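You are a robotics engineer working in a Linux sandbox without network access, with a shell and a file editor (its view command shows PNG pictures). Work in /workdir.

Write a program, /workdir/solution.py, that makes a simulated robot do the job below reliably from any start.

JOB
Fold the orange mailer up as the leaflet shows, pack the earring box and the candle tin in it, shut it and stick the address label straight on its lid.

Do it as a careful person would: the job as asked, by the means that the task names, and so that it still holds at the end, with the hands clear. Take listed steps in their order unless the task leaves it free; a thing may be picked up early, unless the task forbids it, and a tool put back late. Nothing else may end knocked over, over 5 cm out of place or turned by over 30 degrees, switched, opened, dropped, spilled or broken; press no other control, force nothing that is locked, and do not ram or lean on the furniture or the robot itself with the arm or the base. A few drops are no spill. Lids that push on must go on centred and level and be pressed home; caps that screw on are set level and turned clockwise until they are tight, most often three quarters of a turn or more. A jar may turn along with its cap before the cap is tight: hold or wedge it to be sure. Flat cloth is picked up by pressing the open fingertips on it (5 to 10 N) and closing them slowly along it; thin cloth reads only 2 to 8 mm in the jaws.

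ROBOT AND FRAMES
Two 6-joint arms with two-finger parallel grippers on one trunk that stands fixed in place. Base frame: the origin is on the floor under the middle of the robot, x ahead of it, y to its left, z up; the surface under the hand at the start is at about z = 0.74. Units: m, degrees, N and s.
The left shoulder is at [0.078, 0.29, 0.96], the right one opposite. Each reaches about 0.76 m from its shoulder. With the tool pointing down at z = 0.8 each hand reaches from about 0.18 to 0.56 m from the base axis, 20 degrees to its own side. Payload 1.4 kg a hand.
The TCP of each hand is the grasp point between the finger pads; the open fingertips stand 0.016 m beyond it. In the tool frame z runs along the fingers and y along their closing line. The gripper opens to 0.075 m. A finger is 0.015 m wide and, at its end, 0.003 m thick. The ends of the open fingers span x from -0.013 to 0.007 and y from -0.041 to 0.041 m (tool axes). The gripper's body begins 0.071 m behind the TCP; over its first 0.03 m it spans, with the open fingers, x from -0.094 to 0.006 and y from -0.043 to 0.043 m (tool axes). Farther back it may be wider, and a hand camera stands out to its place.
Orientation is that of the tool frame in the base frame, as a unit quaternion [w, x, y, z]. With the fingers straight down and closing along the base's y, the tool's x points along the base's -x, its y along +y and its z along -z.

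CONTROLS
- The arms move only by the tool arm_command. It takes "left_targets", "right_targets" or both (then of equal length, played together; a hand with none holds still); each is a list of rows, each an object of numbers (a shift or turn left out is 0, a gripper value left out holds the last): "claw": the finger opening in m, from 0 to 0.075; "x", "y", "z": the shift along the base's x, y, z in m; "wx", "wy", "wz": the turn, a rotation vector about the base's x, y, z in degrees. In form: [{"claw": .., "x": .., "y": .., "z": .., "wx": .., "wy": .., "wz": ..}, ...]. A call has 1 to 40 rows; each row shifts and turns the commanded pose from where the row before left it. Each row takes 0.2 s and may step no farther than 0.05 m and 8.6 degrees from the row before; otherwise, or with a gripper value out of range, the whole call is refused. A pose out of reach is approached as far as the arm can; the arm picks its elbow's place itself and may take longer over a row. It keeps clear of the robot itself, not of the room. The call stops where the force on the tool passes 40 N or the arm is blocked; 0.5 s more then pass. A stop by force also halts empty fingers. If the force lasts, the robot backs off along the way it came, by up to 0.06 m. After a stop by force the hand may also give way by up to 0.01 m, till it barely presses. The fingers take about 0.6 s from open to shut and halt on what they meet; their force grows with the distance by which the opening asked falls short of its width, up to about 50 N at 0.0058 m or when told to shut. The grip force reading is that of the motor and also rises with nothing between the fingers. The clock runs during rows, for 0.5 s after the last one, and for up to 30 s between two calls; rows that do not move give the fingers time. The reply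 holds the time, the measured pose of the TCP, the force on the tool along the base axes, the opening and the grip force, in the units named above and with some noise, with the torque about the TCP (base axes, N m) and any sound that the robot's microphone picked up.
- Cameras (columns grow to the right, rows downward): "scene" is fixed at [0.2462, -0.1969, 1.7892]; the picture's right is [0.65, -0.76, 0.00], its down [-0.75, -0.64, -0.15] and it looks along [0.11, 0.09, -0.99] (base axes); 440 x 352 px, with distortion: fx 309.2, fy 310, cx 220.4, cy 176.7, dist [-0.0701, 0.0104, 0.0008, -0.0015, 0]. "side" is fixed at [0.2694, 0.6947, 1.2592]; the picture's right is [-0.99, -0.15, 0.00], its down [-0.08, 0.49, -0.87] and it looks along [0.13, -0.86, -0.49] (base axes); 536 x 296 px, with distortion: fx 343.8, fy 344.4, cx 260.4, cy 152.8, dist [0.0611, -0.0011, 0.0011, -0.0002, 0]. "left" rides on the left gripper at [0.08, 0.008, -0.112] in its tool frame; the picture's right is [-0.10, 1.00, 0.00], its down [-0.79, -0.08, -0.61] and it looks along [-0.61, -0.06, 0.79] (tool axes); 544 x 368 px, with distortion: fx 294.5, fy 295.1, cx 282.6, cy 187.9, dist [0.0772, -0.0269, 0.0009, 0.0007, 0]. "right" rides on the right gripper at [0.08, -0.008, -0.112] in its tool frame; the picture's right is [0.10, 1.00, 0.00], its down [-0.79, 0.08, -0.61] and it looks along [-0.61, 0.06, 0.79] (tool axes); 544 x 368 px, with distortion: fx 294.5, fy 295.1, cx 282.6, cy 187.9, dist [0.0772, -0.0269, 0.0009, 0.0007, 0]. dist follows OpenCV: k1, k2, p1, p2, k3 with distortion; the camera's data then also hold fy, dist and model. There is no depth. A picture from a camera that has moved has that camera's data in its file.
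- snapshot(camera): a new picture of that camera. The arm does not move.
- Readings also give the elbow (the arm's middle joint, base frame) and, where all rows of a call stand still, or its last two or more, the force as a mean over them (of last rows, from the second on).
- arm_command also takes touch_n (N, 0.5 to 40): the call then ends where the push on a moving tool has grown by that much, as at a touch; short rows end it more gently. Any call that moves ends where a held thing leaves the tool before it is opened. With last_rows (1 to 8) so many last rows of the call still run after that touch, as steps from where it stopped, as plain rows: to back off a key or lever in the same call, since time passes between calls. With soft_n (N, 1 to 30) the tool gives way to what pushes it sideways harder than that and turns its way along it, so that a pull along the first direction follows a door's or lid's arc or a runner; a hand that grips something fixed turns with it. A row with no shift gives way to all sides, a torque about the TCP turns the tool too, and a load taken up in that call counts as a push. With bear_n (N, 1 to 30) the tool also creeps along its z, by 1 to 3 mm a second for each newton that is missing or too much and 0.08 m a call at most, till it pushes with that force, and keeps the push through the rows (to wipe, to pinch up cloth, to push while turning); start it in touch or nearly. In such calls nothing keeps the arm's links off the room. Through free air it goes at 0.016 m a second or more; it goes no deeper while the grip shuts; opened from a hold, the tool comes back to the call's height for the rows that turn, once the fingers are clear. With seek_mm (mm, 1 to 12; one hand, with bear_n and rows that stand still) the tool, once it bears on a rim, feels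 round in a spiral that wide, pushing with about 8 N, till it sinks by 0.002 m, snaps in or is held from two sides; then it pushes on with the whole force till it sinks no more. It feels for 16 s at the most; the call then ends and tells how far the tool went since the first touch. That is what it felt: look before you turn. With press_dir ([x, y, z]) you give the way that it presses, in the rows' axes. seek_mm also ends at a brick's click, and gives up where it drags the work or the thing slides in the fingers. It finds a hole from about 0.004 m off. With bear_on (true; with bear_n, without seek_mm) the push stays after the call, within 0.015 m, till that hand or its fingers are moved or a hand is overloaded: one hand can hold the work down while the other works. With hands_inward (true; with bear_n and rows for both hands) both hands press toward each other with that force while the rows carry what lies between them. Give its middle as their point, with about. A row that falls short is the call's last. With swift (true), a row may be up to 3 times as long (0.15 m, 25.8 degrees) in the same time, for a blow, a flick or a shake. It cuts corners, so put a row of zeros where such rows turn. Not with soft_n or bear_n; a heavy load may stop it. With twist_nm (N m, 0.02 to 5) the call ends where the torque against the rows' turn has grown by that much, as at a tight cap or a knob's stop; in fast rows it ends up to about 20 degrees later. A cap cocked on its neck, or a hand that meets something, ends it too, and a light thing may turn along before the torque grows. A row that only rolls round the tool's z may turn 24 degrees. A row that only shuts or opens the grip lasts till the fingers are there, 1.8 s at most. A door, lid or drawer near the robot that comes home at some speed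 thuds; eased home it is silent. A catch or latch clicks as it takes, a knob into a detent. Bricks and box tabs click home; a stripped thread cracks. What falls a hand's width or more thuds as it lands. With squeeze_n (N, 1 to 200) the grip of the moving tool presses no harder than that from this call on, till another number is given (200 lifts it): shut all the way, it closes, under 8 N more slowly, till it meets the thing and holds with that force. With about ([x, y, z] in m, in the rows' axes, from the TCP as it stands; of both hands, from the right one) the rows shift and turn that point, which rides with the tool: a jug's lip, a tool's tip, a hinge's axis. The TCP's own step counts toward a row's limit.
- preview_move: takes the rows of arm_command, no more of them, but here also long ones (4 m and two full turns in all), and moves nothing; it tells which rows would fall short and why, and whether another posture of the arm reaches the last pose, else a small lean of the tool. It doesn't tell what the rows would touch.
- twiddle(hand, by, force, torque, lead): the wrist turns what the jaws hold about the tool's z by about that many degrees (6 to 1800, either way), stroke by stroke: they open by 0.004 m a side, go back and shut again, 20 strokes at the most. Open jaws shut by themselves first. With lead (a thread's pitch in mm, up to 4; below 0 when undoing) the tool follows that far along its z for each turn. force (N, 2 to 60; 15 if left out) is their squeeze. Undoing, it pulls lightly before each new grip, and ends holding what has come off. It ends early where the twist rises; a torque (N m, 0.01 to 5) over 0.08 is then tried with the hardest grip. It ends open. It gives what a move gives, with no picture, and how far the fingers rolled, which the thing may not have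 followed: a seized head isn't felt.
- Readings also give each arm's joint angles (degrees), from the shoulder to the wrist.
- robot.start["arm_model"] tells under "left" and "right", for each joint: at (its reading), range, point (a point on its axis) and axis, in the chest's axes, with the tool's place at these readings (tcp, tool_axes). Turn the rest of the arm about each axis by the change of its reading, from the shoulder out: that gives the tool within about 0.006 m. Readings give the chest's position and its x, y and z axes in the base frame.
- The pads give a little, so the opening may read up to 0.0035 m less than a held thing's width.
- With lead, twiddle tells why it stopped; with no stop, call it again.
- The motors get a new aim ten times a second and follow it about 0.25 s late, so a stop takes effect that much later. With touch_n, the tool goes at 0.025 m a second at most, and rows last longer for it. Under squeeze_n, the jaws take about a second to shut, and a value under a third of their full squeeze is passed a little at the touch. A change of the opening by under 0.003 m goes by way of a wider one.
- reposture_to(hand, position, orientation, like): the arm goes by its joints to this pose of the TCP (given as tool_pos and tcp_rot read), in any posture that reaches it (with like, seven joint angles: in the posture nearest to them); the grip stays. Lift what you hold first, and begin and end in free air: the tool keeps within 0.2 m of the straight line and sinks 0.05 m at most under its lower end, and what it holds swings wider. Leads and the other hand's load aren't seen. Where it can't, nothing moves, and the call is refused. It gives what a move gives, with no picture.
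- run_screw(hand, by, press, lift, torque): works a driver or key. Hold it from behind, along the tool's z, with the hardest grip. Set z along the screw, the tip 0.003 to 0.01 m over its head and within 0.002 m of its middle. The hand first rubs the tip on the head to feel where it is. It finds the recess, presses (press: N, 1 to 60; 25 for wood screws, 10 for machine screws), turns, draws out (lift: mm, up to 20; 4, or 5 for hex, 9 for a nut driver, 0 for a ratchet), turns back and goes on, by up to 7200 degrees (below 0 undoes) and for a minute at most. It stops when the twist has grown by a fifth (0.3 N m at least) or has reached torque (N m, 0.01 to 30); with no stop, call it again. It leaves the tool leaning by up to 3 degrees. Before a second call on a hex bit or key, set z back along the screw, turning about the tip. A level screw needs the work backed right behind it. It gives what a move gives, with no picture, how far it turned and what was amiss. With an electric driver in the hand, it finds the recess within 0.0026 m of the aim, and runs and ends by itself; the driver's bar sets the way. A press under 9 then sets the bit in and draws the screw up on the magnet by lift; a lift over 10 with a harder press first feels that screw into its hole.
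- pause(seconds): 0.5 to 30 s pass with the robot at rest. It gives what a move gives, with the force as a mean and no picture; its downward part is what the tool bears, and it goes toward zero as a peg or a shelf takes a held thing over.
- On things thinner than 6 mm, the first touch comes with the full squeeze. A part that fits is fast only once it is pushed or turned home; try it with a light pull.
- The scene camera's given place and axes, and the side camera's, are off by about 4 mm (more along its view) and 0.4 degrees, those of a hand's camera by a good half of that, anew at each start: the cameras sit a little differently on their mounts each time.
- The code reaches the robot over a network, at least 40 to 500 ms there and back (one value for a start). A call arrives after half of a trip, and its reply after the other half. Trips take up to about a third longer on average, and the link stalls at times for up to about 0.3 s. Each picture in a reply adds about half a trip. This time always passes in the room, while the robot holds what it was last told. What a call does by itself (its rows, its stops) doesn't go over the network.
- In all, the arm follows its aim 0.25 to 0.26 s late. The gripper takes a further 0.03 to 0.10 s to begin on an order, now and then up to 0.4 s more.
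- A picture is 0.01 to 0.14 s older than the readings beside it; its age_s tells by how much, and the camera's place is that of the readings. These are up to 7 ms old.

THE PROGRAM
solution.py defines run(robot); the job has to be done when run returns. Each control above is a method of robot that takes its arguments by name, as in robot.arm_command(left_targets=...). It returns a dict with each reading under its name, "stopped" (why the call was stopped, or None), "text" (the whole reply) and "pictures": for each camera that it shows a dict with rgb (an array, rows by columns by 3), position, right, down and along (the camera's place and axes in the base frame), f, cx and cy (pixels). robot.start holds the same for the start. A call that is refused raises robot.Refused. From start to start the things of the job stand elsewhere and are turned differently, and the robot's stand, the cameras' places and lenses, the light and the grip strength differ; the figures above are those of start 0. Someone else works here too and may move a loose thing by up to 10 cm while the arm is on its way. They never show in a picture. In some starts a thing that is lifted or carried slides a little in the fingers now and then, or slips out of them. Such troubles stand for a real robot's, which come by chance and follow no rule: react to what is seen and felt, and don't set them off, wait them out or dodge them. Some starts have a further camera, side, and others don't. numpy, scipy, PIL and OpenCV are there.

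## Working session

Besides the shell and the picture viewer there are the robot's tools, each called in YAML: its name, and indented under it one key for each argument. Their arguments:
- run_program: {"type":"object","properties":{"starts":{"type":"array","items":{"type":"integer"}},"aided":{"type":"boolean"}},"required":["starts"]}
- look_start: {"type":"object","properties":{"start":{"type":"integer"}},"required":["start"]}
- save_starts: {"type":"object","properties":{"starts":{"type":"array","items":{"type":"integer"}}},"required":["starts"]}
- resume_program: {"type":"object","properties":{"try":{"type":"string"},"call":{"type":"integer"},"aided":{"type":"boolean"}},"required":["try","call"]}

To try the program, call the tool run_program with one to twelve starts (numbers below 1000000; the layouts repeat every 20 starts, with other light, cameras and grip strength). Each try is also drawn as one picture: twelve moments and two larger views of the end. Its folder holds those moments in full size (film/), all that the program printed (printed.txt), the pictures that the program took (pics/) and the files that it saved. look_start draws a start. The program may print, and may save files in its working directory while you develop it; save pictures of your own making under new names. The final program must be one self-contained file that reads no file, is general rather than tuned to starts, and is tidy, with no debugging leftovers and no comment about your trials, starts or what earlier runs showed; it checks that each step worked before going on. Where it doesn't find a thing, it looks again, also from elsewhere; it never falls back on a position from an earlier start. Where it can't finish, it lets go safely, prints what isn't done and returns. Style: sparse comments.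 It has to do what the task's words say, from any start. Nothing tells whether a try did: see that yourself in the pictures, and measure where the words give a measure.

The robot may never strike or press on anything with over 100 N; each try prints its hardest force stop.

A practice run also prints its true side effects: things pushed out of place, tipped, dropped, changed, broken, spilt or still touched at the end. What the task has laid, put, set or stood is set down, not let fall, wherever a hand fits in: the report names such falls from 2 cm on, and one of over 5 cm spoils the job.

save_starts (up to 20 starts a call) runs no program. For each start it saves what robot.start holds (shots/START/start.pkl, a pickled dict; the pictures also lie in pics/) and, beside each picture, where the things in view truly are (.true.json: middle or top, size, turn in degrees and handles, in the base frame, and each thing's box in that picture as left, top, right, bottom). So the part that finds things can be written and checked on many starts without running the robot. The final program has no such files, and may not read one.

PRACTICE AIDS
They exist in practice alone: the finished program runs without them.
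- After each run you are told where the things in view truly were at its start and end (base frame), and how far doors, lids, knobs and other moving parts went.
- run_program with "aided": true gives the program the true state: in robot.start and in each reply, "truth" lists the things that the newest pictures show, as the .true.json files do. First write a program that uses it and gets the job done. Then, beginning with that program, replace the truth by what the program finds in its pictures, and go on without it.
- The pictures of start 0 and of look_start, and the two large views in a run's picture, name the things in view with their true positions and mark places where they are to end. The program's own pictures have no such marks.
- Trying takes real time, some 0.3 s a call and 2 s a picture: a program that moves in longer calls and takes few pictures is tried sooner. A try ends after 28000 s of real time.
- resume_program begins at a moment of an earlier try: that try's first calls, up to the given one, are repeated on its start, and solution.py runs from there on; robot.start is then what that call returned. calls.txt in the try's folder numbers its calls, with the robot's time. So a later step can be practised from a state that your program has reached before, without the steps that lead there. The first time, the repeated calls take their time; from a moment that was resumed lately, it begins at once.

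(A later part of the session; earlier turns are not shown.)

run_program:
  starts: [17,1,11,9,16,7]
  aided: true

```text
start 17: the program ran to its end; ended at 82 s after 61 calls; force stops 0; side effects: none; picture: runs/053_start17/film.png
truly, at the start (base frame, m): orange mailer middle [0.376, -0.01, 0.741], turned -97.0 degrees; earring box middle [0.351, 0.301, 0.748], turned -130.0 degrees; orange mailer inside top [0.38, -0.011, 0.743], turned -97.0 degrees; candle tin middle [0.451, 0.268, 0.748], turned -139.0 degrees; address label middle [0.388, -0.325, 0.815], turned -88.0 degrees; orange mailer right front ear middle [0.285, -0.102, 0.741], turned to -0.0 degrees (shut 90.0, open 0.0); orange mailer front wall middle [0.296, 0.0, 0.741], turned to 0.0 degrees (shut 90.0, open 0.0); orange mailer right outer wall middle [0.362, -0.122, 0.741], turned to -0.0 degrees (shut 90.0, open 0.0); orange mailer right wall top middle [0.358, -0.154, 0.741], turned to -0.0 degrees (shut 90.0, open 0.0); orange mailer right inner wall middle [0.354, -0.185, 0.741], turned to -0.0 degrees (shut 90.0, open 0.0); orange mailer left inner wall middle [0.398, 0.165, 0.741], turned to -0.0 degrees (shut 90.0, open 0.0); orange mailer left wall top middle [0.394, 0.134, 0.741], turned to -0.0 degrees (shut 90.0, open 0.0); orange mailer left front ear middle [0.31, 0.101, 0.741], turned to -0.0 degrees (shut 90.0, open 0.0); orange mailer left outer wall middle [0.39, 0.102, 0.741], turned to -0.0 degrees (shut 90.0, open 0.0); orange mailer right back ear middle [0.442, -0.121, 0.741], turned to 0.0 degrees (shut 90.0, open 0.0); orange mailer back wall middle [0.456, -0.02, 0.741], turned to -0.0 degrees (shut 90.0, open 0.0)
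truly, at the end (base frame, m): orange mailer middle [0.376, -0.01, 0.741], turned -97.0 degrees; earring box middle [0.351, 0.301, 0.748], turned -130.0 degrees; orange mailer inside top [0.38, -0.011, 0.743], turned -97.0 degrees; candle tin middle [0.451, 0.268, 0.748], turned -139.0 degrees; address label middle [0.388, -0.325, 0.815], turned -88.0 degrees; label feeder middle [0.433, -0.323, 0.777], turned -88.0 degrees; orange mailer right inner wall middle [0.354, -0.185, 0.741], turned to -0.0 degrees (shut 90.0, open 0.0); orange mailer right wall top middle [0.358, -0.154, 0.741], turned to -0.0 degrees (shut 90.0, open 0.0); orange mailer left inner wall middle [0.398, 0.165, 0.741], turned to -0.0 degrees (shut 90.0, open 0.0); orange mailer right front ear middle [0.285, -0.102, 0.741], turned to -0.0 degrees (shut 90.0, open 0.0); orange mailer right outer wall middle [0.362, -0.122, 0.741], turned to -0.0 degrees (shut 90.0, open 0.0); orange mailer left front ear middle [0.31, 0.101, 0.741], turned to -0.0 degrees (shut 90.0, open 0.0); orange mailer left wall top middle [0.394, 0.134, 0.741], turned to -0.0 degrees (shut 90.0, open 0.0); orange mailer left outer wall middle [0.39, 0.102, 0.741], turned to -0.0 degrees (shut 90.0, open 0.0); chimney middle [0.409, 0.505, 0.76], turned -90.0 degrees; orange mailer right back ear middle [0.442, -0.121, 0.741], turned to 0.0 degrees (shut 90.0, open 0.0)
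truly, parts that move: orange mailer right front ear turns from 90 (shut) to 0 (open) degrees: -0 at the start, -0 to -0 on the way, -0 at the end; orange mailer front wall turns from 90 (shut) to 0 (open) degrees: 0 at the start, 0 to 0 on the way, 0 at the end; orange mailer right outer wall turns from 90 (shut) to 0 (open) degrees: -0 at the start, -0 to -0 on the way, -0 at the end; orange mailer right wall top turns from 90 (shut) to 0 (open) degrees: -0 at the start, -0 to -0 on the way, -0 at the end; orange mailer right inner wall turns from 90 (shut) to 0 (open) degrees: -0 at the start, -0 to -0 on the way, -0 at the end; orange mailer left inner wall turns from 90 (shut) to 0 (open) degrees: -0 at the start, -0 to -0 on the way, -0 at the end; orange mailer left wall top turns from 90 (shut) to 0 (open) degrees: -0 at the start, -0 to -0 on the way, -0 at the end; orange mailer left front ear turns from 90 (shut) to 0 (open) degrees: -0 at the start, -0 to -0 on the way, -0 at the end

start 1: the program ran to its end; ended at 91 s after 61 calls; force stops 0; side effects: none; picture: runs/053_start1/film.png
truly, at the start (base frame, m): orange mailer middle [0.514, 0.015, 0.741], turned 38.0 degrees; earring box middle [0.492, 0.439, 0.748], turned -172.0 degrees; orange mailer inside top [0.512, 0.019, 0.743], turned 38.0 degrees; candle tin middle [0.51, 0.315, 0.748], turned 132.0 degrees; address label middle [0.574, -0.257, 0.815], turned -78.0 degrees; orange mailer left inner wall middle [0.375, -0.092, 0.741], turned to -0.0 degrees (shut 90.0, open 0.0); orange mailer tuck flap middle [0.371, 0.201, 0.741], turned to -0.0 degrees (shut 90.0, open 0.0); orange mailer left wall top middle [0.4, -0.073, 0.741], turned to -0.0 degrees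 (shut 90.0, open 0.0); orange mailer left outer wall middle [0.425, -0.053, 0.741], turned to -0.0 degrees (shut 90.0, open 0.0); orange mailer left back ear middle [0.385, 0.016, 0.741], turned to 0.0 degrees (shut 90.0, open 0.0); orange mailer right lid wing middle [0.491, 0.199, 0.741], turned to 0.0 degrees (shut 90.0, open 0.0); orange mailer lid middle [0.417, 0.142, 0.741], turned to -0.0 degrees (shut 90.0, open 0.0); orange mailer left front ear middle [0.482, -0.11, 0.741], turned to -0.0 degrees (shut 90.0, open 0.0); orange mailer left lid wing middle [0.343, 0.085, 0.741], turned to 0.0 degrees (shut 90.0, open 0.0); orange mailer back wall middle [0.465, 0.079, 0.741], turned to -0.0 degrees (shut 90.0, open 0.0); orange mailer right back ear middle [0.547, 0.14, 0.741], turned to 0.0 degrees (shut 90.0, open 0.0)
truly, at the end (base frame, m): orange mailer middle [0.514, 0.015, 0.741], turned 38.0 degrees; earring box middle [0.492, 0.439, 0.748], turned -172.0 degrees; orange mailer inside top [0.512, 0.019, 0.743], turned 38.0 degrees; candle tin middle [0.51, 0.315, 0.748], turned 132.0 degrees; address label middle [0.574, -0.257, 0.815], turned -78.0 degrees; orange mailer tuck flap middle [0.371, 0.201, 0.741], turned to -0.0 degrees (shut 90.0, open 0.0); orange mailer lid middle [0.417, 0.142, 0.741], turned to -0.0 degrees (shut 90.0, open 0.0); orange mailer left lid wing middle [0.343, 0.085, 0.741], turned to 0.0 degrees (shut 90.0, open 0.0); orange mailer left inner wall middle [0.375, -0.092, 0.741], turned to -0.0 degrees (shut 90.0, open 0.0); orange mailer right lid wing middle [0.491, 0.199, 0.741], turned to 0.0 degrees (shut 90.0, open 0.0); orange mailer left wall top middle [0.4, -0.073, 0.741], turned to -0.0 degrees (shut 90.0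, open 0.0); orange mailer left front ear middle [0.482, -0.11, 0.741], turned to -0.0 degrees (shut 90.0, open 0.0); orange mailer back wall middle [0.465, 0.079, 0.741], turned to -0.0 degrees (shut 90.0, open 0.0); orange mailer left outer wall middle [0.425, -0.053, 0.741], turned to -0.0 degrees (shut 90.0, open 0.0); orange mailer left back ear middle [0.385, 0.016, 0.741], turned to 0.0 degrees (shut 90.0, open 0.0); chimney middle [0.459, 0.555, 0.76], turned -90.0 degrees
truly, parts that move: orange mailer left inner wall turns from 90 (shut) to 0 (open) degrees: -0 at the start, -0 to -0 on the way, -0 at the end; orange mailer tuck flap turns from 90 (shut) to 0 (open) degrees: -0 at the start, -0 to -0 on the way, -0 at the end; orange mailer left wall top turns from 90 (shut) to 0 (open) degrees: -0 at the start, -0 to -0 on the way, -0 at the end; orange mailer left outer wall turns from 90 (shut) to 0 (open) degrees: -0 at the start, -0 to -0 on the way, -0 at the end; orange mailer left back ear turns from 90 (shut) to 0 (open) degrees: 0 at the start, 0 to 0 on the way, 0 at the end; orange mailer right lid wing turns from 90 (shut) to 0 (open) degrees: 0 at the start, 0 to 0 on the way, 0 at the end; orange mailer lid turns from 90 (shut) to 0 (open) degrees: -0 at the start, -0 to -0 on the way, -0 at the end; orange mailer left front ear turns from 90 (shut) to 0 (open) degrees: -0 at the start, -0 to -0 on the way, -0 at the end

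start 11: the program crashed; ended at 3 s after 1 calls; force stops 0; side effects: none; picture: runs/053_start11/film.png
truly, at the start (base frame, m): orange mailer middle [0.372, 0.114, 0.741], turned -136.0 degrees; earring box middle [0.343, 0.383, 0.748], turned 75.0 degrees; orange mailer inside top [0.375, 0.111, 0.743], turned -136.0 degrees; candle tin middle [0.485, 0.355, 0.748], turned 147.0 degrees; address label middle [0.455, -0.201, 0.815], turned -94.0 degrees; orange mailer right inner wall middle [0.244, -0.008, 0.741], turned to -0.0 degrees (shut 90.0, open 0.0); orange mailer right wall top middle [0.267, 0.014, 0.741], turned to -0.0 degrees (shut 90.0, open 0.0); orange mailer right outer wall middle [0.291, 0.036, 0.741], turned to -0.0 degrees (shut 90.0, open 0.0); orange mailer right back ear middle [0.353, -0.014, 0.741], turned to 0.0 degrees (shut 90.0, open 0.0); orange mailer right front ear middle [0.243, 0.1, 0.741], turned to -0.0 degrees (shut 90.0, open 0.0); orange mailer right lid wing middle [0.415, -0.066, 0.741], turned to 0.0 degrees (shut 90.0, open 0.0); orange mailer front wall middle [0.317, 0.172, 0.741], turned to 0.0 degrees (shut 90.0, open 0.0); orange mailer left front ear middle [0.392, 0.242, 0.741], turned to -0.0 degrees (shut 90.0, open 0.0); orange mailer back wall middle [0.428, 0.055, 0.741], turned to -0.0 degrees (shut 90.0, open 0.0); orange mailer lid middle [0.482, -0.002, 0.741], turned to -0.0 degrees (shut 90.0, open 0.0); orange mailer left outer wall middle [0.454, 0.192, 0.741], turned to -0.0 degrees (shut 90.0, open 0.0)
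truly, at the end (base frame, m): orange mailer middle [0.372, 0.114, 0.741], turned -136.0 degrees; earring box middle [0.343, 0.383, 0.748], turned 75.0 degrees; orange mailer inside top [0.375, 0.111, 0.743], turned -136.0 degrees; candle tin middle [0.485, 0.355, 0.748], turned 147.0 degrees; address label middle [0.455, -0.201, 0.815], turned -94.0 degrees; orange mailer right inner wall middle [0.244, -0.008, 0.741], turned to -0.0 degrees (shut 90.0, open 0.0); orange mailer right wall top middle [0.267, 0.014, 0.741], turned to -0.0 degrees (shut 90.0, open 0.0); orange mailer right outer wall middle [0.291, 0.036, 0.741], turned to -0.0 degrees (shut 90.0, open 0.0); orange mailer right back ear middle [0.353, -0.014, 0.741], turned to 0.0 degrees (shut 90.0, open 0.0); orange mailer right front ear middle [0.243, 0.1, 0.741], turned to -0.0 degrees (shut 90.0, open 0.0); orange mailer right lid wing middle [0.415, -0.066, 0.741], turned to 0.0 degrees (shut 90.0, open 0.0); orange mailer back wall middle [0.428, 0.055, 0.741], turned to -0.0 degrees (shut 90.0, open 0.0); orange mailer front wall middle [0.317, 0.172, 0.741], turned to 0.0 degrees (shut 90.0, open 0.0); orange mailer left front ear middle [0.392, 0.242, 0.741], turned to -0.0 degrees (shut 90.0, open 0.0); orange mailer lid middle [0.482, -0.002, 0.741], turned to -0.0 degrees (shut 90.0, open 0.0); orange mailer left outer wall middle [0.454, 0.192, 0.741], turned to -0.0 degrees (shut 90.0, open 0.0)
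truly, parts that move: orange mailer right inner wall turns from 90 (shut) to 0 (open) degrees: -0 at the start, -0 to -0 on the way, -0 at the end; orange mailer right wall top turns from 90 (shut) to 0 (open) degrees: -0 at the start, -0 to -0 on the way, -0 at the end; orange mailer right outer wall turns from 90 (shut) to 0 (open) degrees: -0 at the start, -0 to -0 on the way, -0 at the end; orange mailer right back ear turns from 90 (shut) to 0 (open) degrees: 0 at the start, 0 to 0 on the way, 0 at the end; orange mailer right front ear turns from 90 (shut) to 0 (open) degrees: -0 at the start, -0 to -0 on the way, -0 at the end; orange mailer right lid wing turns from 90 (shut) to 0 (open) degrees: 0 at the start, 0 to 0 on the way, 0 at the end; orange mailer front wall turns from 90 (shut) to 0 (open) degrees: 0 at the start, 0 to 0 on the way, 0 at the end; orange mailer left front ear turns from 90 (shut) to 0 (open) degrees: -0 at the start, -0 to -0 on the way, -0 at the end
Traceback (most recent call last):
  File "solution.py", line 16, in run
    L.travel(park); L.pause(0.5); snap('scene'); snap('left'); snap('right')
    ~~~~~~~~^^^^^^
  File "/workdir/dev/core.py", line 333, in travel
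    self.travel({h: goals[h]}, margin)
    ~~~~~~~~~~~^^^^^^^^^^^^^^^^^^^^^^^
  File "/workdir/dev/core.py", line 336, in travel
    raise Trouble(f'no free way for the {arms[0].name} hand')
core.Trouble: no free way for the right hand

start 9: the program ran to its end; ended at 98 s after 61 calls; force stops 0; side effects: none; picture: runs/053_start9/film.png
truly, at the start (base frame, m): orange mailer middle [0.498, -0.19, 0.741], turned 43.0 degrees; earring box middle [0.601, 0.15, 0.748], turned -114.0 degrees; orange mailer inside top [0.496, -0.187, 0.743], turned 43.0 degrees; candle tin middle [0.68, 0.036, 0.748], turned 120.0 degrees; address label middle [0.633, -0.391, 0.815], turned -123.0 degrees; orange mailer left back ear middle [0.37, -0.203, 0.741], turned to 0.0 degrees (shut 90.0, open 0.0); orange mailer left inner wall middle [0.37, -0.311, 0.741], turned to -0.0 degrees (shut 90.0, open 0.0); orange mailer left wall top middle [0.393, -0.29, 0.741], turned to -0.0 degrees (shut 90.0, open 0.0); orange mailer left lid wing middle [0.321, -0.138, 0.741], turned to 0.0 degrees (shut 90.0, open 0.0); orange mailer left outer wall middle [0.416, -0.268, 0.741], turned to -0.0 degrees (shut 90.0, open 0.0); orange mailer back wall middle [0.443, -0.132, 0.741], turned to -0.0 degrees (shut 90.0, open 0.0); orange mailer left front ear middle [0.478, -0.318, 0.741], turned to -0.0 degrees (shut 90.0, open 0.0); orange mailer lid middle [0.389, -0.074, 0.741], turned to -0.0 degrees (shut 90.0, open 0.0); chimney middle [0.509, 0.405, 0.76], turned -90.0 degrees; chimney middle [0.509, 0.455, 0.76], turned -90.0 degrees; gravestone middle [0.509, 0.52, 0.766], turned -90.0 degrees
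truly, at the end (base frame, m): orange mailer middle [0.498, -0.19, 0.741], turned 43.0 degrees; earring box middle [0.601, 0.15, 0.748], turned -114.0 degrees; orange mailer inside top [0.496, -0.187, 0.743], turned 43.0 degrees; candle tin middle [0.68, 0.036, 0.748], turned 120.0 degrees; address label middle [0.633, -0.391, 0.815], turned -123.0 degrees; orange mailer left inner wall middle [0.37, -0.311, 0.741], turned to -0.0 degrees (shut 90.0, open 0.0); orange mailer left wall top middle [0.393, -0.29, 0.741], turned to -0.0 degrees (shut 90.0, open 0.0); orange mailer left back ear middle [0.37, -0.203, 0.741], turned to 0.0 degrees (shut 90.0, open 0.0); orange mailer left outer wall middle [0.416, -0.268, 0.741], turned to -0.0 degrees (shut 90.0, open 0.0); orange mailer left lid wing middle [0.321, -0.138, 0.741], turned to 0.0 degrees (shut 90.0, open 0.0); orange mailer left front ear middle [0.478, -0.318, 0.741], turned to -0.0 degrees (shut 90.0, open 0.0); orange mailer back wall middle [0.443, -0.132, 0.741], turned to -0.0 degrees (shut 90.0, open 0.0); chimney middle [0.509, 0.405, 0.76], turned -90.0 degrees; orange mailer lid middle [0.389, -0.074, 0.741], turned to -0.0 degrees (shut 90.0, open 0.0); chimney middle [0.509, 0.455, 0.76], turned -90.0 degrees; orange mailer tuck flap middle [0.337, -0.02, 0.741], turned to -0.0 degrees (shut 90.0, open 0.0)
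truly, parts that move: orange mailer left back ear turns from 90 (shut) to 0 (open) degrees: 0 at the start, 0 to 0 on the way, 0 at the end; orange mailer left inner wall turns from 90 (shut) to 0 (open) degrees: -0 at the start, -0 to -0 on the way, -0 at the end; orange mailer left wall top turns from 90 (shut) to 0 (open) degrees: -0 at the start, -0 to -0 on the way, -0 at the end; orange mailer left lid wing turns from 90 (shut) to 0 (open) degrees: 0 at the start, 0 to 0 on the way, 0 at the end; orange mailer left outer wall turns from 90 (shut) to 0 (open) degrees: -0 at the start, -0 to -0 on the way, -0 at the end; orange mailer back wall turns from 90 (shut) to 0 (open) degrees: -0 at the start, -0 to -0 on the way, -0 at the end; orange mailer left front ear turns from 90 (shut) to 0 (open) degrees: -0 at the start, -0 to -0 on the way, -0 at the end; orange mailer lid turns from 90 (shut) to 0 (open) degrees: -0 at the start, -0 to -0 on the way, -0 at the end

start 16: the program ran to its end; ended at 79 s after 61 calls; force stops 0; side effects: none; picture: runs/053_start16/film.png
truly, at the start (base frame, m): orange mailer middle [0.362, 0.062, 0.741], turned 117.0 degrees; earring box middle [0.428, 0.333, 0.748], turned -140.0 degrees; orange mailer inside top [0.358, 0.06, 0.743], turned 117.0 degrees; candle tin middle [0.497, 0.241, 0.748], turned -52.0 degrees; address label middle [0.298, -0.234, 0.815], turned -129.0 degrees; orange mailer left lid wing middle [0.261, -0.093, 0.741], turned to 0.0 degrees (shut 90.0, open 0.0); orange mailer lid middle [0.219, -0.01, 0.741], turned to -0.0 degrees (shut 90.0, open 0.0); orange mailer back wall middle [0.29, 0.026, 0.741], turned to -0.0 degrees (shut 90.0, open 0.0); orange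 mailer left back ear middle [0.337, -0.065, 0.741], turned to 0.0 degrees (shut 90.0, open 0.0); orange mailer tuck flap middle [0.152, -0.044, 0.741], turned to -0.0 degrees (shut 90.0, open 0.0); orange mailer right inner wall middle [0.282, 0.219, 0.741], turned to -0.0 degrees (shut 90.0, open 0.0); orange mailer left outer wall middle [0.413, -0.039, 0.741], turned to -0.0 degrees (shut 90.0, open 0.0); orange mailer right wall top middle [0.297, 0.191, 0.741], turned to -0.0 degrees (shut 90.0, open 0.0); orange mailer right lid wing middle [0.177, 0.073, 0.741], turned to 0.0 degrees (shut 90.0, open 0.0); orange mailer left wall top middle [0.427, -0.067, 0.741], turned to -0.0 degrees (shut 90.0, open 0.0); orange mailer right outer wall middle [0.311, 0.162, 0.741], turned to -0.0 degrees (shut 90.0, open 0.0)
truly, at the end (base frame, m): orange mailer middle [0.362, 0.062, 0.741], turned 117.0 degrees; earring box middle [0.428, 0.333, 0.748], turned -140.0 degrees; orange mailer inside top [0.358, 0.06, 0.743], turned 117.0 degrees; candle tin middle [0.497, 0.241, 0.748], turned -52.0 degrees; address label middle [0.298, -0.234, 0.815], turned -129.0 degrees; label feeder middle [0.333, -0.262, 0.777], turned -129.0 degrees; orange mailer right inner wall middle [0.282, 0.219, 0.741], turned to -0.0 degrees (shut 90.0, open 0.0); orange mailer right wall top middle [0.297, 0.191, 0.741], turned to -0.0 degrees (shut 90.0, open 0.0); orange mailer right outer wall middle [0.311, 0.162, 0.741], turned to -0.0 degrees (shut 90.0, open 0.0); orange mailer right front ear middle [0.386, 0.189, 0.741], turned to -0.0 degrees (shut 90.0, open 0.0); orange mailer right back ear middle [0.245, 0.118, 0.741], turned to 0.0 degrees (shut 90.0, open 0.0); orange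 mailer left lid wing middle [0.261, -0.093, 0.741], turned to 0.0 degrees (shut 90.0, open 0.0); grooved corner post middle [0.425, 0.499, 0.782], turned -90.0 degrees; orange mailer left back ear middle [0.337, -0.065, 0.741], turned to 0.0 degrees (shut 90.0, open 0.0); orange mailer right lid wing middle [0.177, 0.073, 0.741], turned to 0.0 degrees (shut 90.0, open 0.0); orange mailer front wall middle [0.433, 0.098, 0.741], turned to 0.0 degrees (shut 90.0, open 0.0)
truly, parts that move: orange mailer left lid wing turns from 90 (shut) to 0 (open) degrees: 0 at the start, 0 to 0 on the way, 0 at the end; orange mailer lid turns from 90 (shut) to 0 (open) degrees: -0 at the start, -0 to -0 on the way, -0 at the end; orange mailer back wall turns from 90 (shut) to 0 (open) degrees: -0 at the start, -0 to -0 on the way, -0 at the end; orange mailer left back ear turns from 90 (shut) to 0 (open) degrees: 0 at the start, 0 to 0 on the way, 0 at the end; orange mailer tuck flap turns from 90 (shut) to 0 (open) degrees: -0 at the start, -0 to -0 on the way, -0 at the end; orange mailer right inner wall turns from 90 (shut) to 0 (open) degrees: -0 at the start, -0 to -0 on the way, -0 at the end; orange mailer left outer wall turns from 90 (shut) to 0 (open) degrees: -0 at the start, -0 to -0 on the way, -0 at the end; orange mailer right wall top turns from 90 (shut) to 0 (open) degrees: -0 at the start, -0 to -0 on the way, -0 at the end

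start 7: the program ran to its end; ended at 82 s after 61 calls; force stops 0; side effects: none; picture: runs/053_start7/film.png
truly, at the start (base frame, m): orange mailer middle [0.339, -0.036, 0.741], turned -99.0 degrees; earring box middle [0.455, 0.224, 0.748], turned 114.0 degrees; orange mailer inside top [0.343, -0.036, 0.743], turned -99.0 degrees; candle tin middle [0.361, 0.219, 0.748], turned 85.0 degrees; address label middle [0.435, -0.358, 0.815], turned -76.0 degrees; gravestone middle [0.359, 0.52, 0.766], turned -90.0 degrees; dead tree middle [0.417, 0.51, 0.778], turned -90.0 degrees; chimney middle [0.359, 0.455, 0.76], turned -90.0 degrees; roof bat middle [0.417, 0.425, 0.775], turned -90.0 degrees; chimney middle [0.359, 0.405, 0.76], turned -90.0 degrees; grooved corner post middle [0.475, 0.531, 0.782], turned -90.0 degrees; grooved corner post middle [0.475, 0.487, 0.782], turned -90.0 degrees; post holder middle [0.417, 0.465, 0.747], turned -90.0 degrees; grooved corner post middle [0.475, 0.443, 0.782], turned -90.0 degrees; grooved corner post middle [0.475, 0.399, 0.782], turned -90.0 degrees; orange mailer right front ear middle [0.245, -0.124, 0.741], turned to -0.0 degrees (shut 90.0, open 0.0)
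truly, at the end (base frame, m): orange mailer middle [0.339, -0.036, 0.741], turned -99.0 degrees; earring box middle [0.455, 0.224, 0.748], turned 114.0 degrees; orange mailer inside top [0.343, -0.036, 0.743], turned -99.0 degrees; candle tin middle [0.361, 0.219, 0.748], turned 85.0 degrees; address label middle [0.435, -0.358, 0.815], turned -76.0 degrees; orange mailer right inner wall middle [0.31, -0.21, 0.741], turned to -0.0 degrees (shut 90.0, open 0.0); chimney middle [0.359, 0.405, 0.76], turned -90.0 degrees; orange mailer right wall top middle [0.316, -0.178, 0.741], turned to -0.0 degrees (shut 90.0, open 0.0); roof bat middle [0.417, 0.425, 0.775], turned -90.0 degrees; orange mailer right outer wall middle [0.321, -0.147, 0.741], turned to -0.0 degrees (shut 90.0, open 0.0); chimney middle [0.359, 0.455, 0.76], turned -90.0 degrees; orange mailer right front ear middle [0.245, -0.124, 0.741], turned to -0.0 degrees (shut 90.0, open 0.0); label feeder middle [0.479, -0.347, 0.777], turned -76.0 degrees; orange mailer left inner wall middle [0.368, 0.138, 0.741], turned to -0.0 degrees (shut 90.0, open 0.0); orange mailer right back ear middle [0.401, -0.15, 0.741], turned to 0.0 degrees (shut 90.0, open 0.0); grooved corner post middle [0.475, 0.399, 0.782], turned -90.0 degrees
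truly, parts that move: orange mailer right front ear turns from 90 (shut) to 0 (open) degrees: -0 at the start, -0 to -0 on the way, -0 at the end; orange mailer right inner wall turns from 90 (shut) to 0 (open) degrees: -0 at the start, -0 to -0 on the way, -0 at the end; orange mailer right wall top turns from 90 (shut) to 0 (open) degrees: -0 at the start, -0 to -0 on the way, -0 at the end; orange mailer right outer wall turns from 90 (shut) to 0 (open) degrees: -0 at the start, -0 to -0 on the way, -0 at the end; orange mailer left inner wall turns from 90 (shut) to 0 (open) degrees: -0 at the start, -0 to -0 on the way, -0 at the end; orange mailer right back ear turns from 90 (shut) to 0 (open) degrees: 0 at the start, 0 to 0 on the way, 0 at the end; orange mailer back wall turns from 90 (shut) to 0 (open) degrees: -0 at the start, -0 to -0 on the way, -0 at the end; orange mailer lid turns from 90 (shut) to 0 (open) degrees: -0 at the start, -0 to -0 on the way, -0 at the end
```

```bash
cd /workdir; ls -ld --time-style=full-iso runs/05[3-9]*/views.pkl runs/05[3-9]*/solution.py | cut -c30-; cat dev/t5.py | head -50
```

```text
2230 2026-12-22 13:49:41.590519144 +0000 runs/053_start1/solution.py
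9588 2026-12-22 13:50:40.247142028 +0000 runs/053_start1/views.pkl
2230 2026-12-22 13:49:23.097851007 +0000 runs/053_start11/solution.py
   5 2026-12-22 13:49:28.443968450 +0000 runs/053_start11/views.pkl
2230 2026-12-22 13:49:24.785684394 +0000 runs/053_start16/solution.py
8330 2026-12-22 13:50:21.927141255 +0000 runs/053_start16/views.pkl
2230 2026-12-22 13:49:22.878720500 +0000 runs/053_start17/solution.py
8968 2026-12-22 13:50:19.167278630 +0000 runs/053_start17/views.pkl
2230 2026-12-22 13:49:39.452040294 +0000 runs/053_start7/solution.py
7412 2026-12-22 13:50:33.867141759 +0000 runs/053_start7/views.pkl
2230 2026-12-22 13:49:23.197375868 +0000 runs/053_start9/solution.py
9684 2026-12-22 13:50:25.171141392 +0000 runs/053_start9/views.pkl
from kin import *
from scipy.optimize import least_squares
np.set_printoptions(precision=2,suppress=True,linewidth=200)
data=pickle.load(open('d17.pkl','rb'))
def grav(q,sg):
    p,R,P,A=fk(q,sg); ms=[(1.3,(P[1]+P[2])/2,2),(1.0,(P[2]+P[3])/2,3),(0.45,(P[3]+P[4])/2,4),(0.35,P[4]+0.02*R[:,2],5),(0.65,P[4]+0.08*R[:,2]+0.01*R[:,0],6)]
    t=np.zeros(6)
    for m,c,n in ms: t[:n]+=(np.cross(c-P[:n],[0,0,-9.81*m])*A[:n]).sum(1)
    return t
for mode in ('off','off+mount','off+mount+grav','all'):
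  for h in data:
    sg=SG[h]
    def f(x):
        out=[]
        for q,tau,pc,Rc,pt,Rt in data[h]:
            dq=x[:6].copy()
            if 'grav' in mode or mode=='all': dq+=x[12:18]*grav(q,sg)
            if mode=='all': dq+=x[18:24]*np.tanh(tau/np.array([.3,.3,.3,.05,.05,.02]))
            p,R=fk(q+dq,sg)[:2]; m=x[6:12]*('mount' in mode or mode=='all')
            pw=p+R@(pc+m[:3]/1000); Rw=R@rv(m[3:])@Rc
            e=logR(Rw@Rt.T); tcp=(pw-Rw@Rc.T@pc)-(pt-Rt@Rc.T@pc)
            out+=list(tcp*1000)+list(e*3)
        return np.r_[out,x[:6]/3,x[6:9]/2.5,x[9:12]/0.25,x[12:18]/0.5,x[18:]/0.5]
    s=least_squares(f,np.zeros(24)); r=s.fun[:-24].reshape(-1,6)
    print(mode,h,'res',np.sqrt((r**2).mean(0))/[1,1,1,3,3,3],'\n    ',s.x)
```

```bash
cd /workdir; ls; ls dev; wc -l dev/*.py
```

```text
dev
pics
runs
shots
solution.py
start0
v
__pycache__
card.py
coll.py
core.py
d1.py
d17.pkl
d2.py
d3.py
d4.py
d5.py
d6.py
dry.py
kin.py
lab.py
lab2.py
lab3.py
lg.py
m.py
p037.py
pr.sh
stages.py
t1.py
t10.py
t11.py
t12.py
t2.py
t3.py
t4.py
t5.py
t6.py
t7.py
t8.py
t9.py
tools.py
   58 dev/card.py
   94 dev/coll.py
  371 dev/core.py
    6 dev/d1.py
    6 dev/d2.py
   21 dev/d3.py
   24 dev/d4.py
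   11 dev/d5.py
   24 dev/d6.py
   47 dev/dry.py
   30 dev/kin.py
   52 dev/lab.py
   59 dev/lab2.py
  105 dev/lab3.py
    7 dev/lg.py
   15 dev/m.py
   28 dev/p037.py
  175 dev/stages.py
   17 dev/t1.py
    8 dev/t10.py
   25 dev/t11.py
    8 dev/t12.py
   60 dev/t2.py
   26 dev/t3.py
   27 dev/t4.py
   25 dev/t5.py
   43 dev/t6.py
   14 dev/t7.py
   18 dev/t8.py
   17 dev/t9.py
   32 dev/tools.py
 1453 total
```

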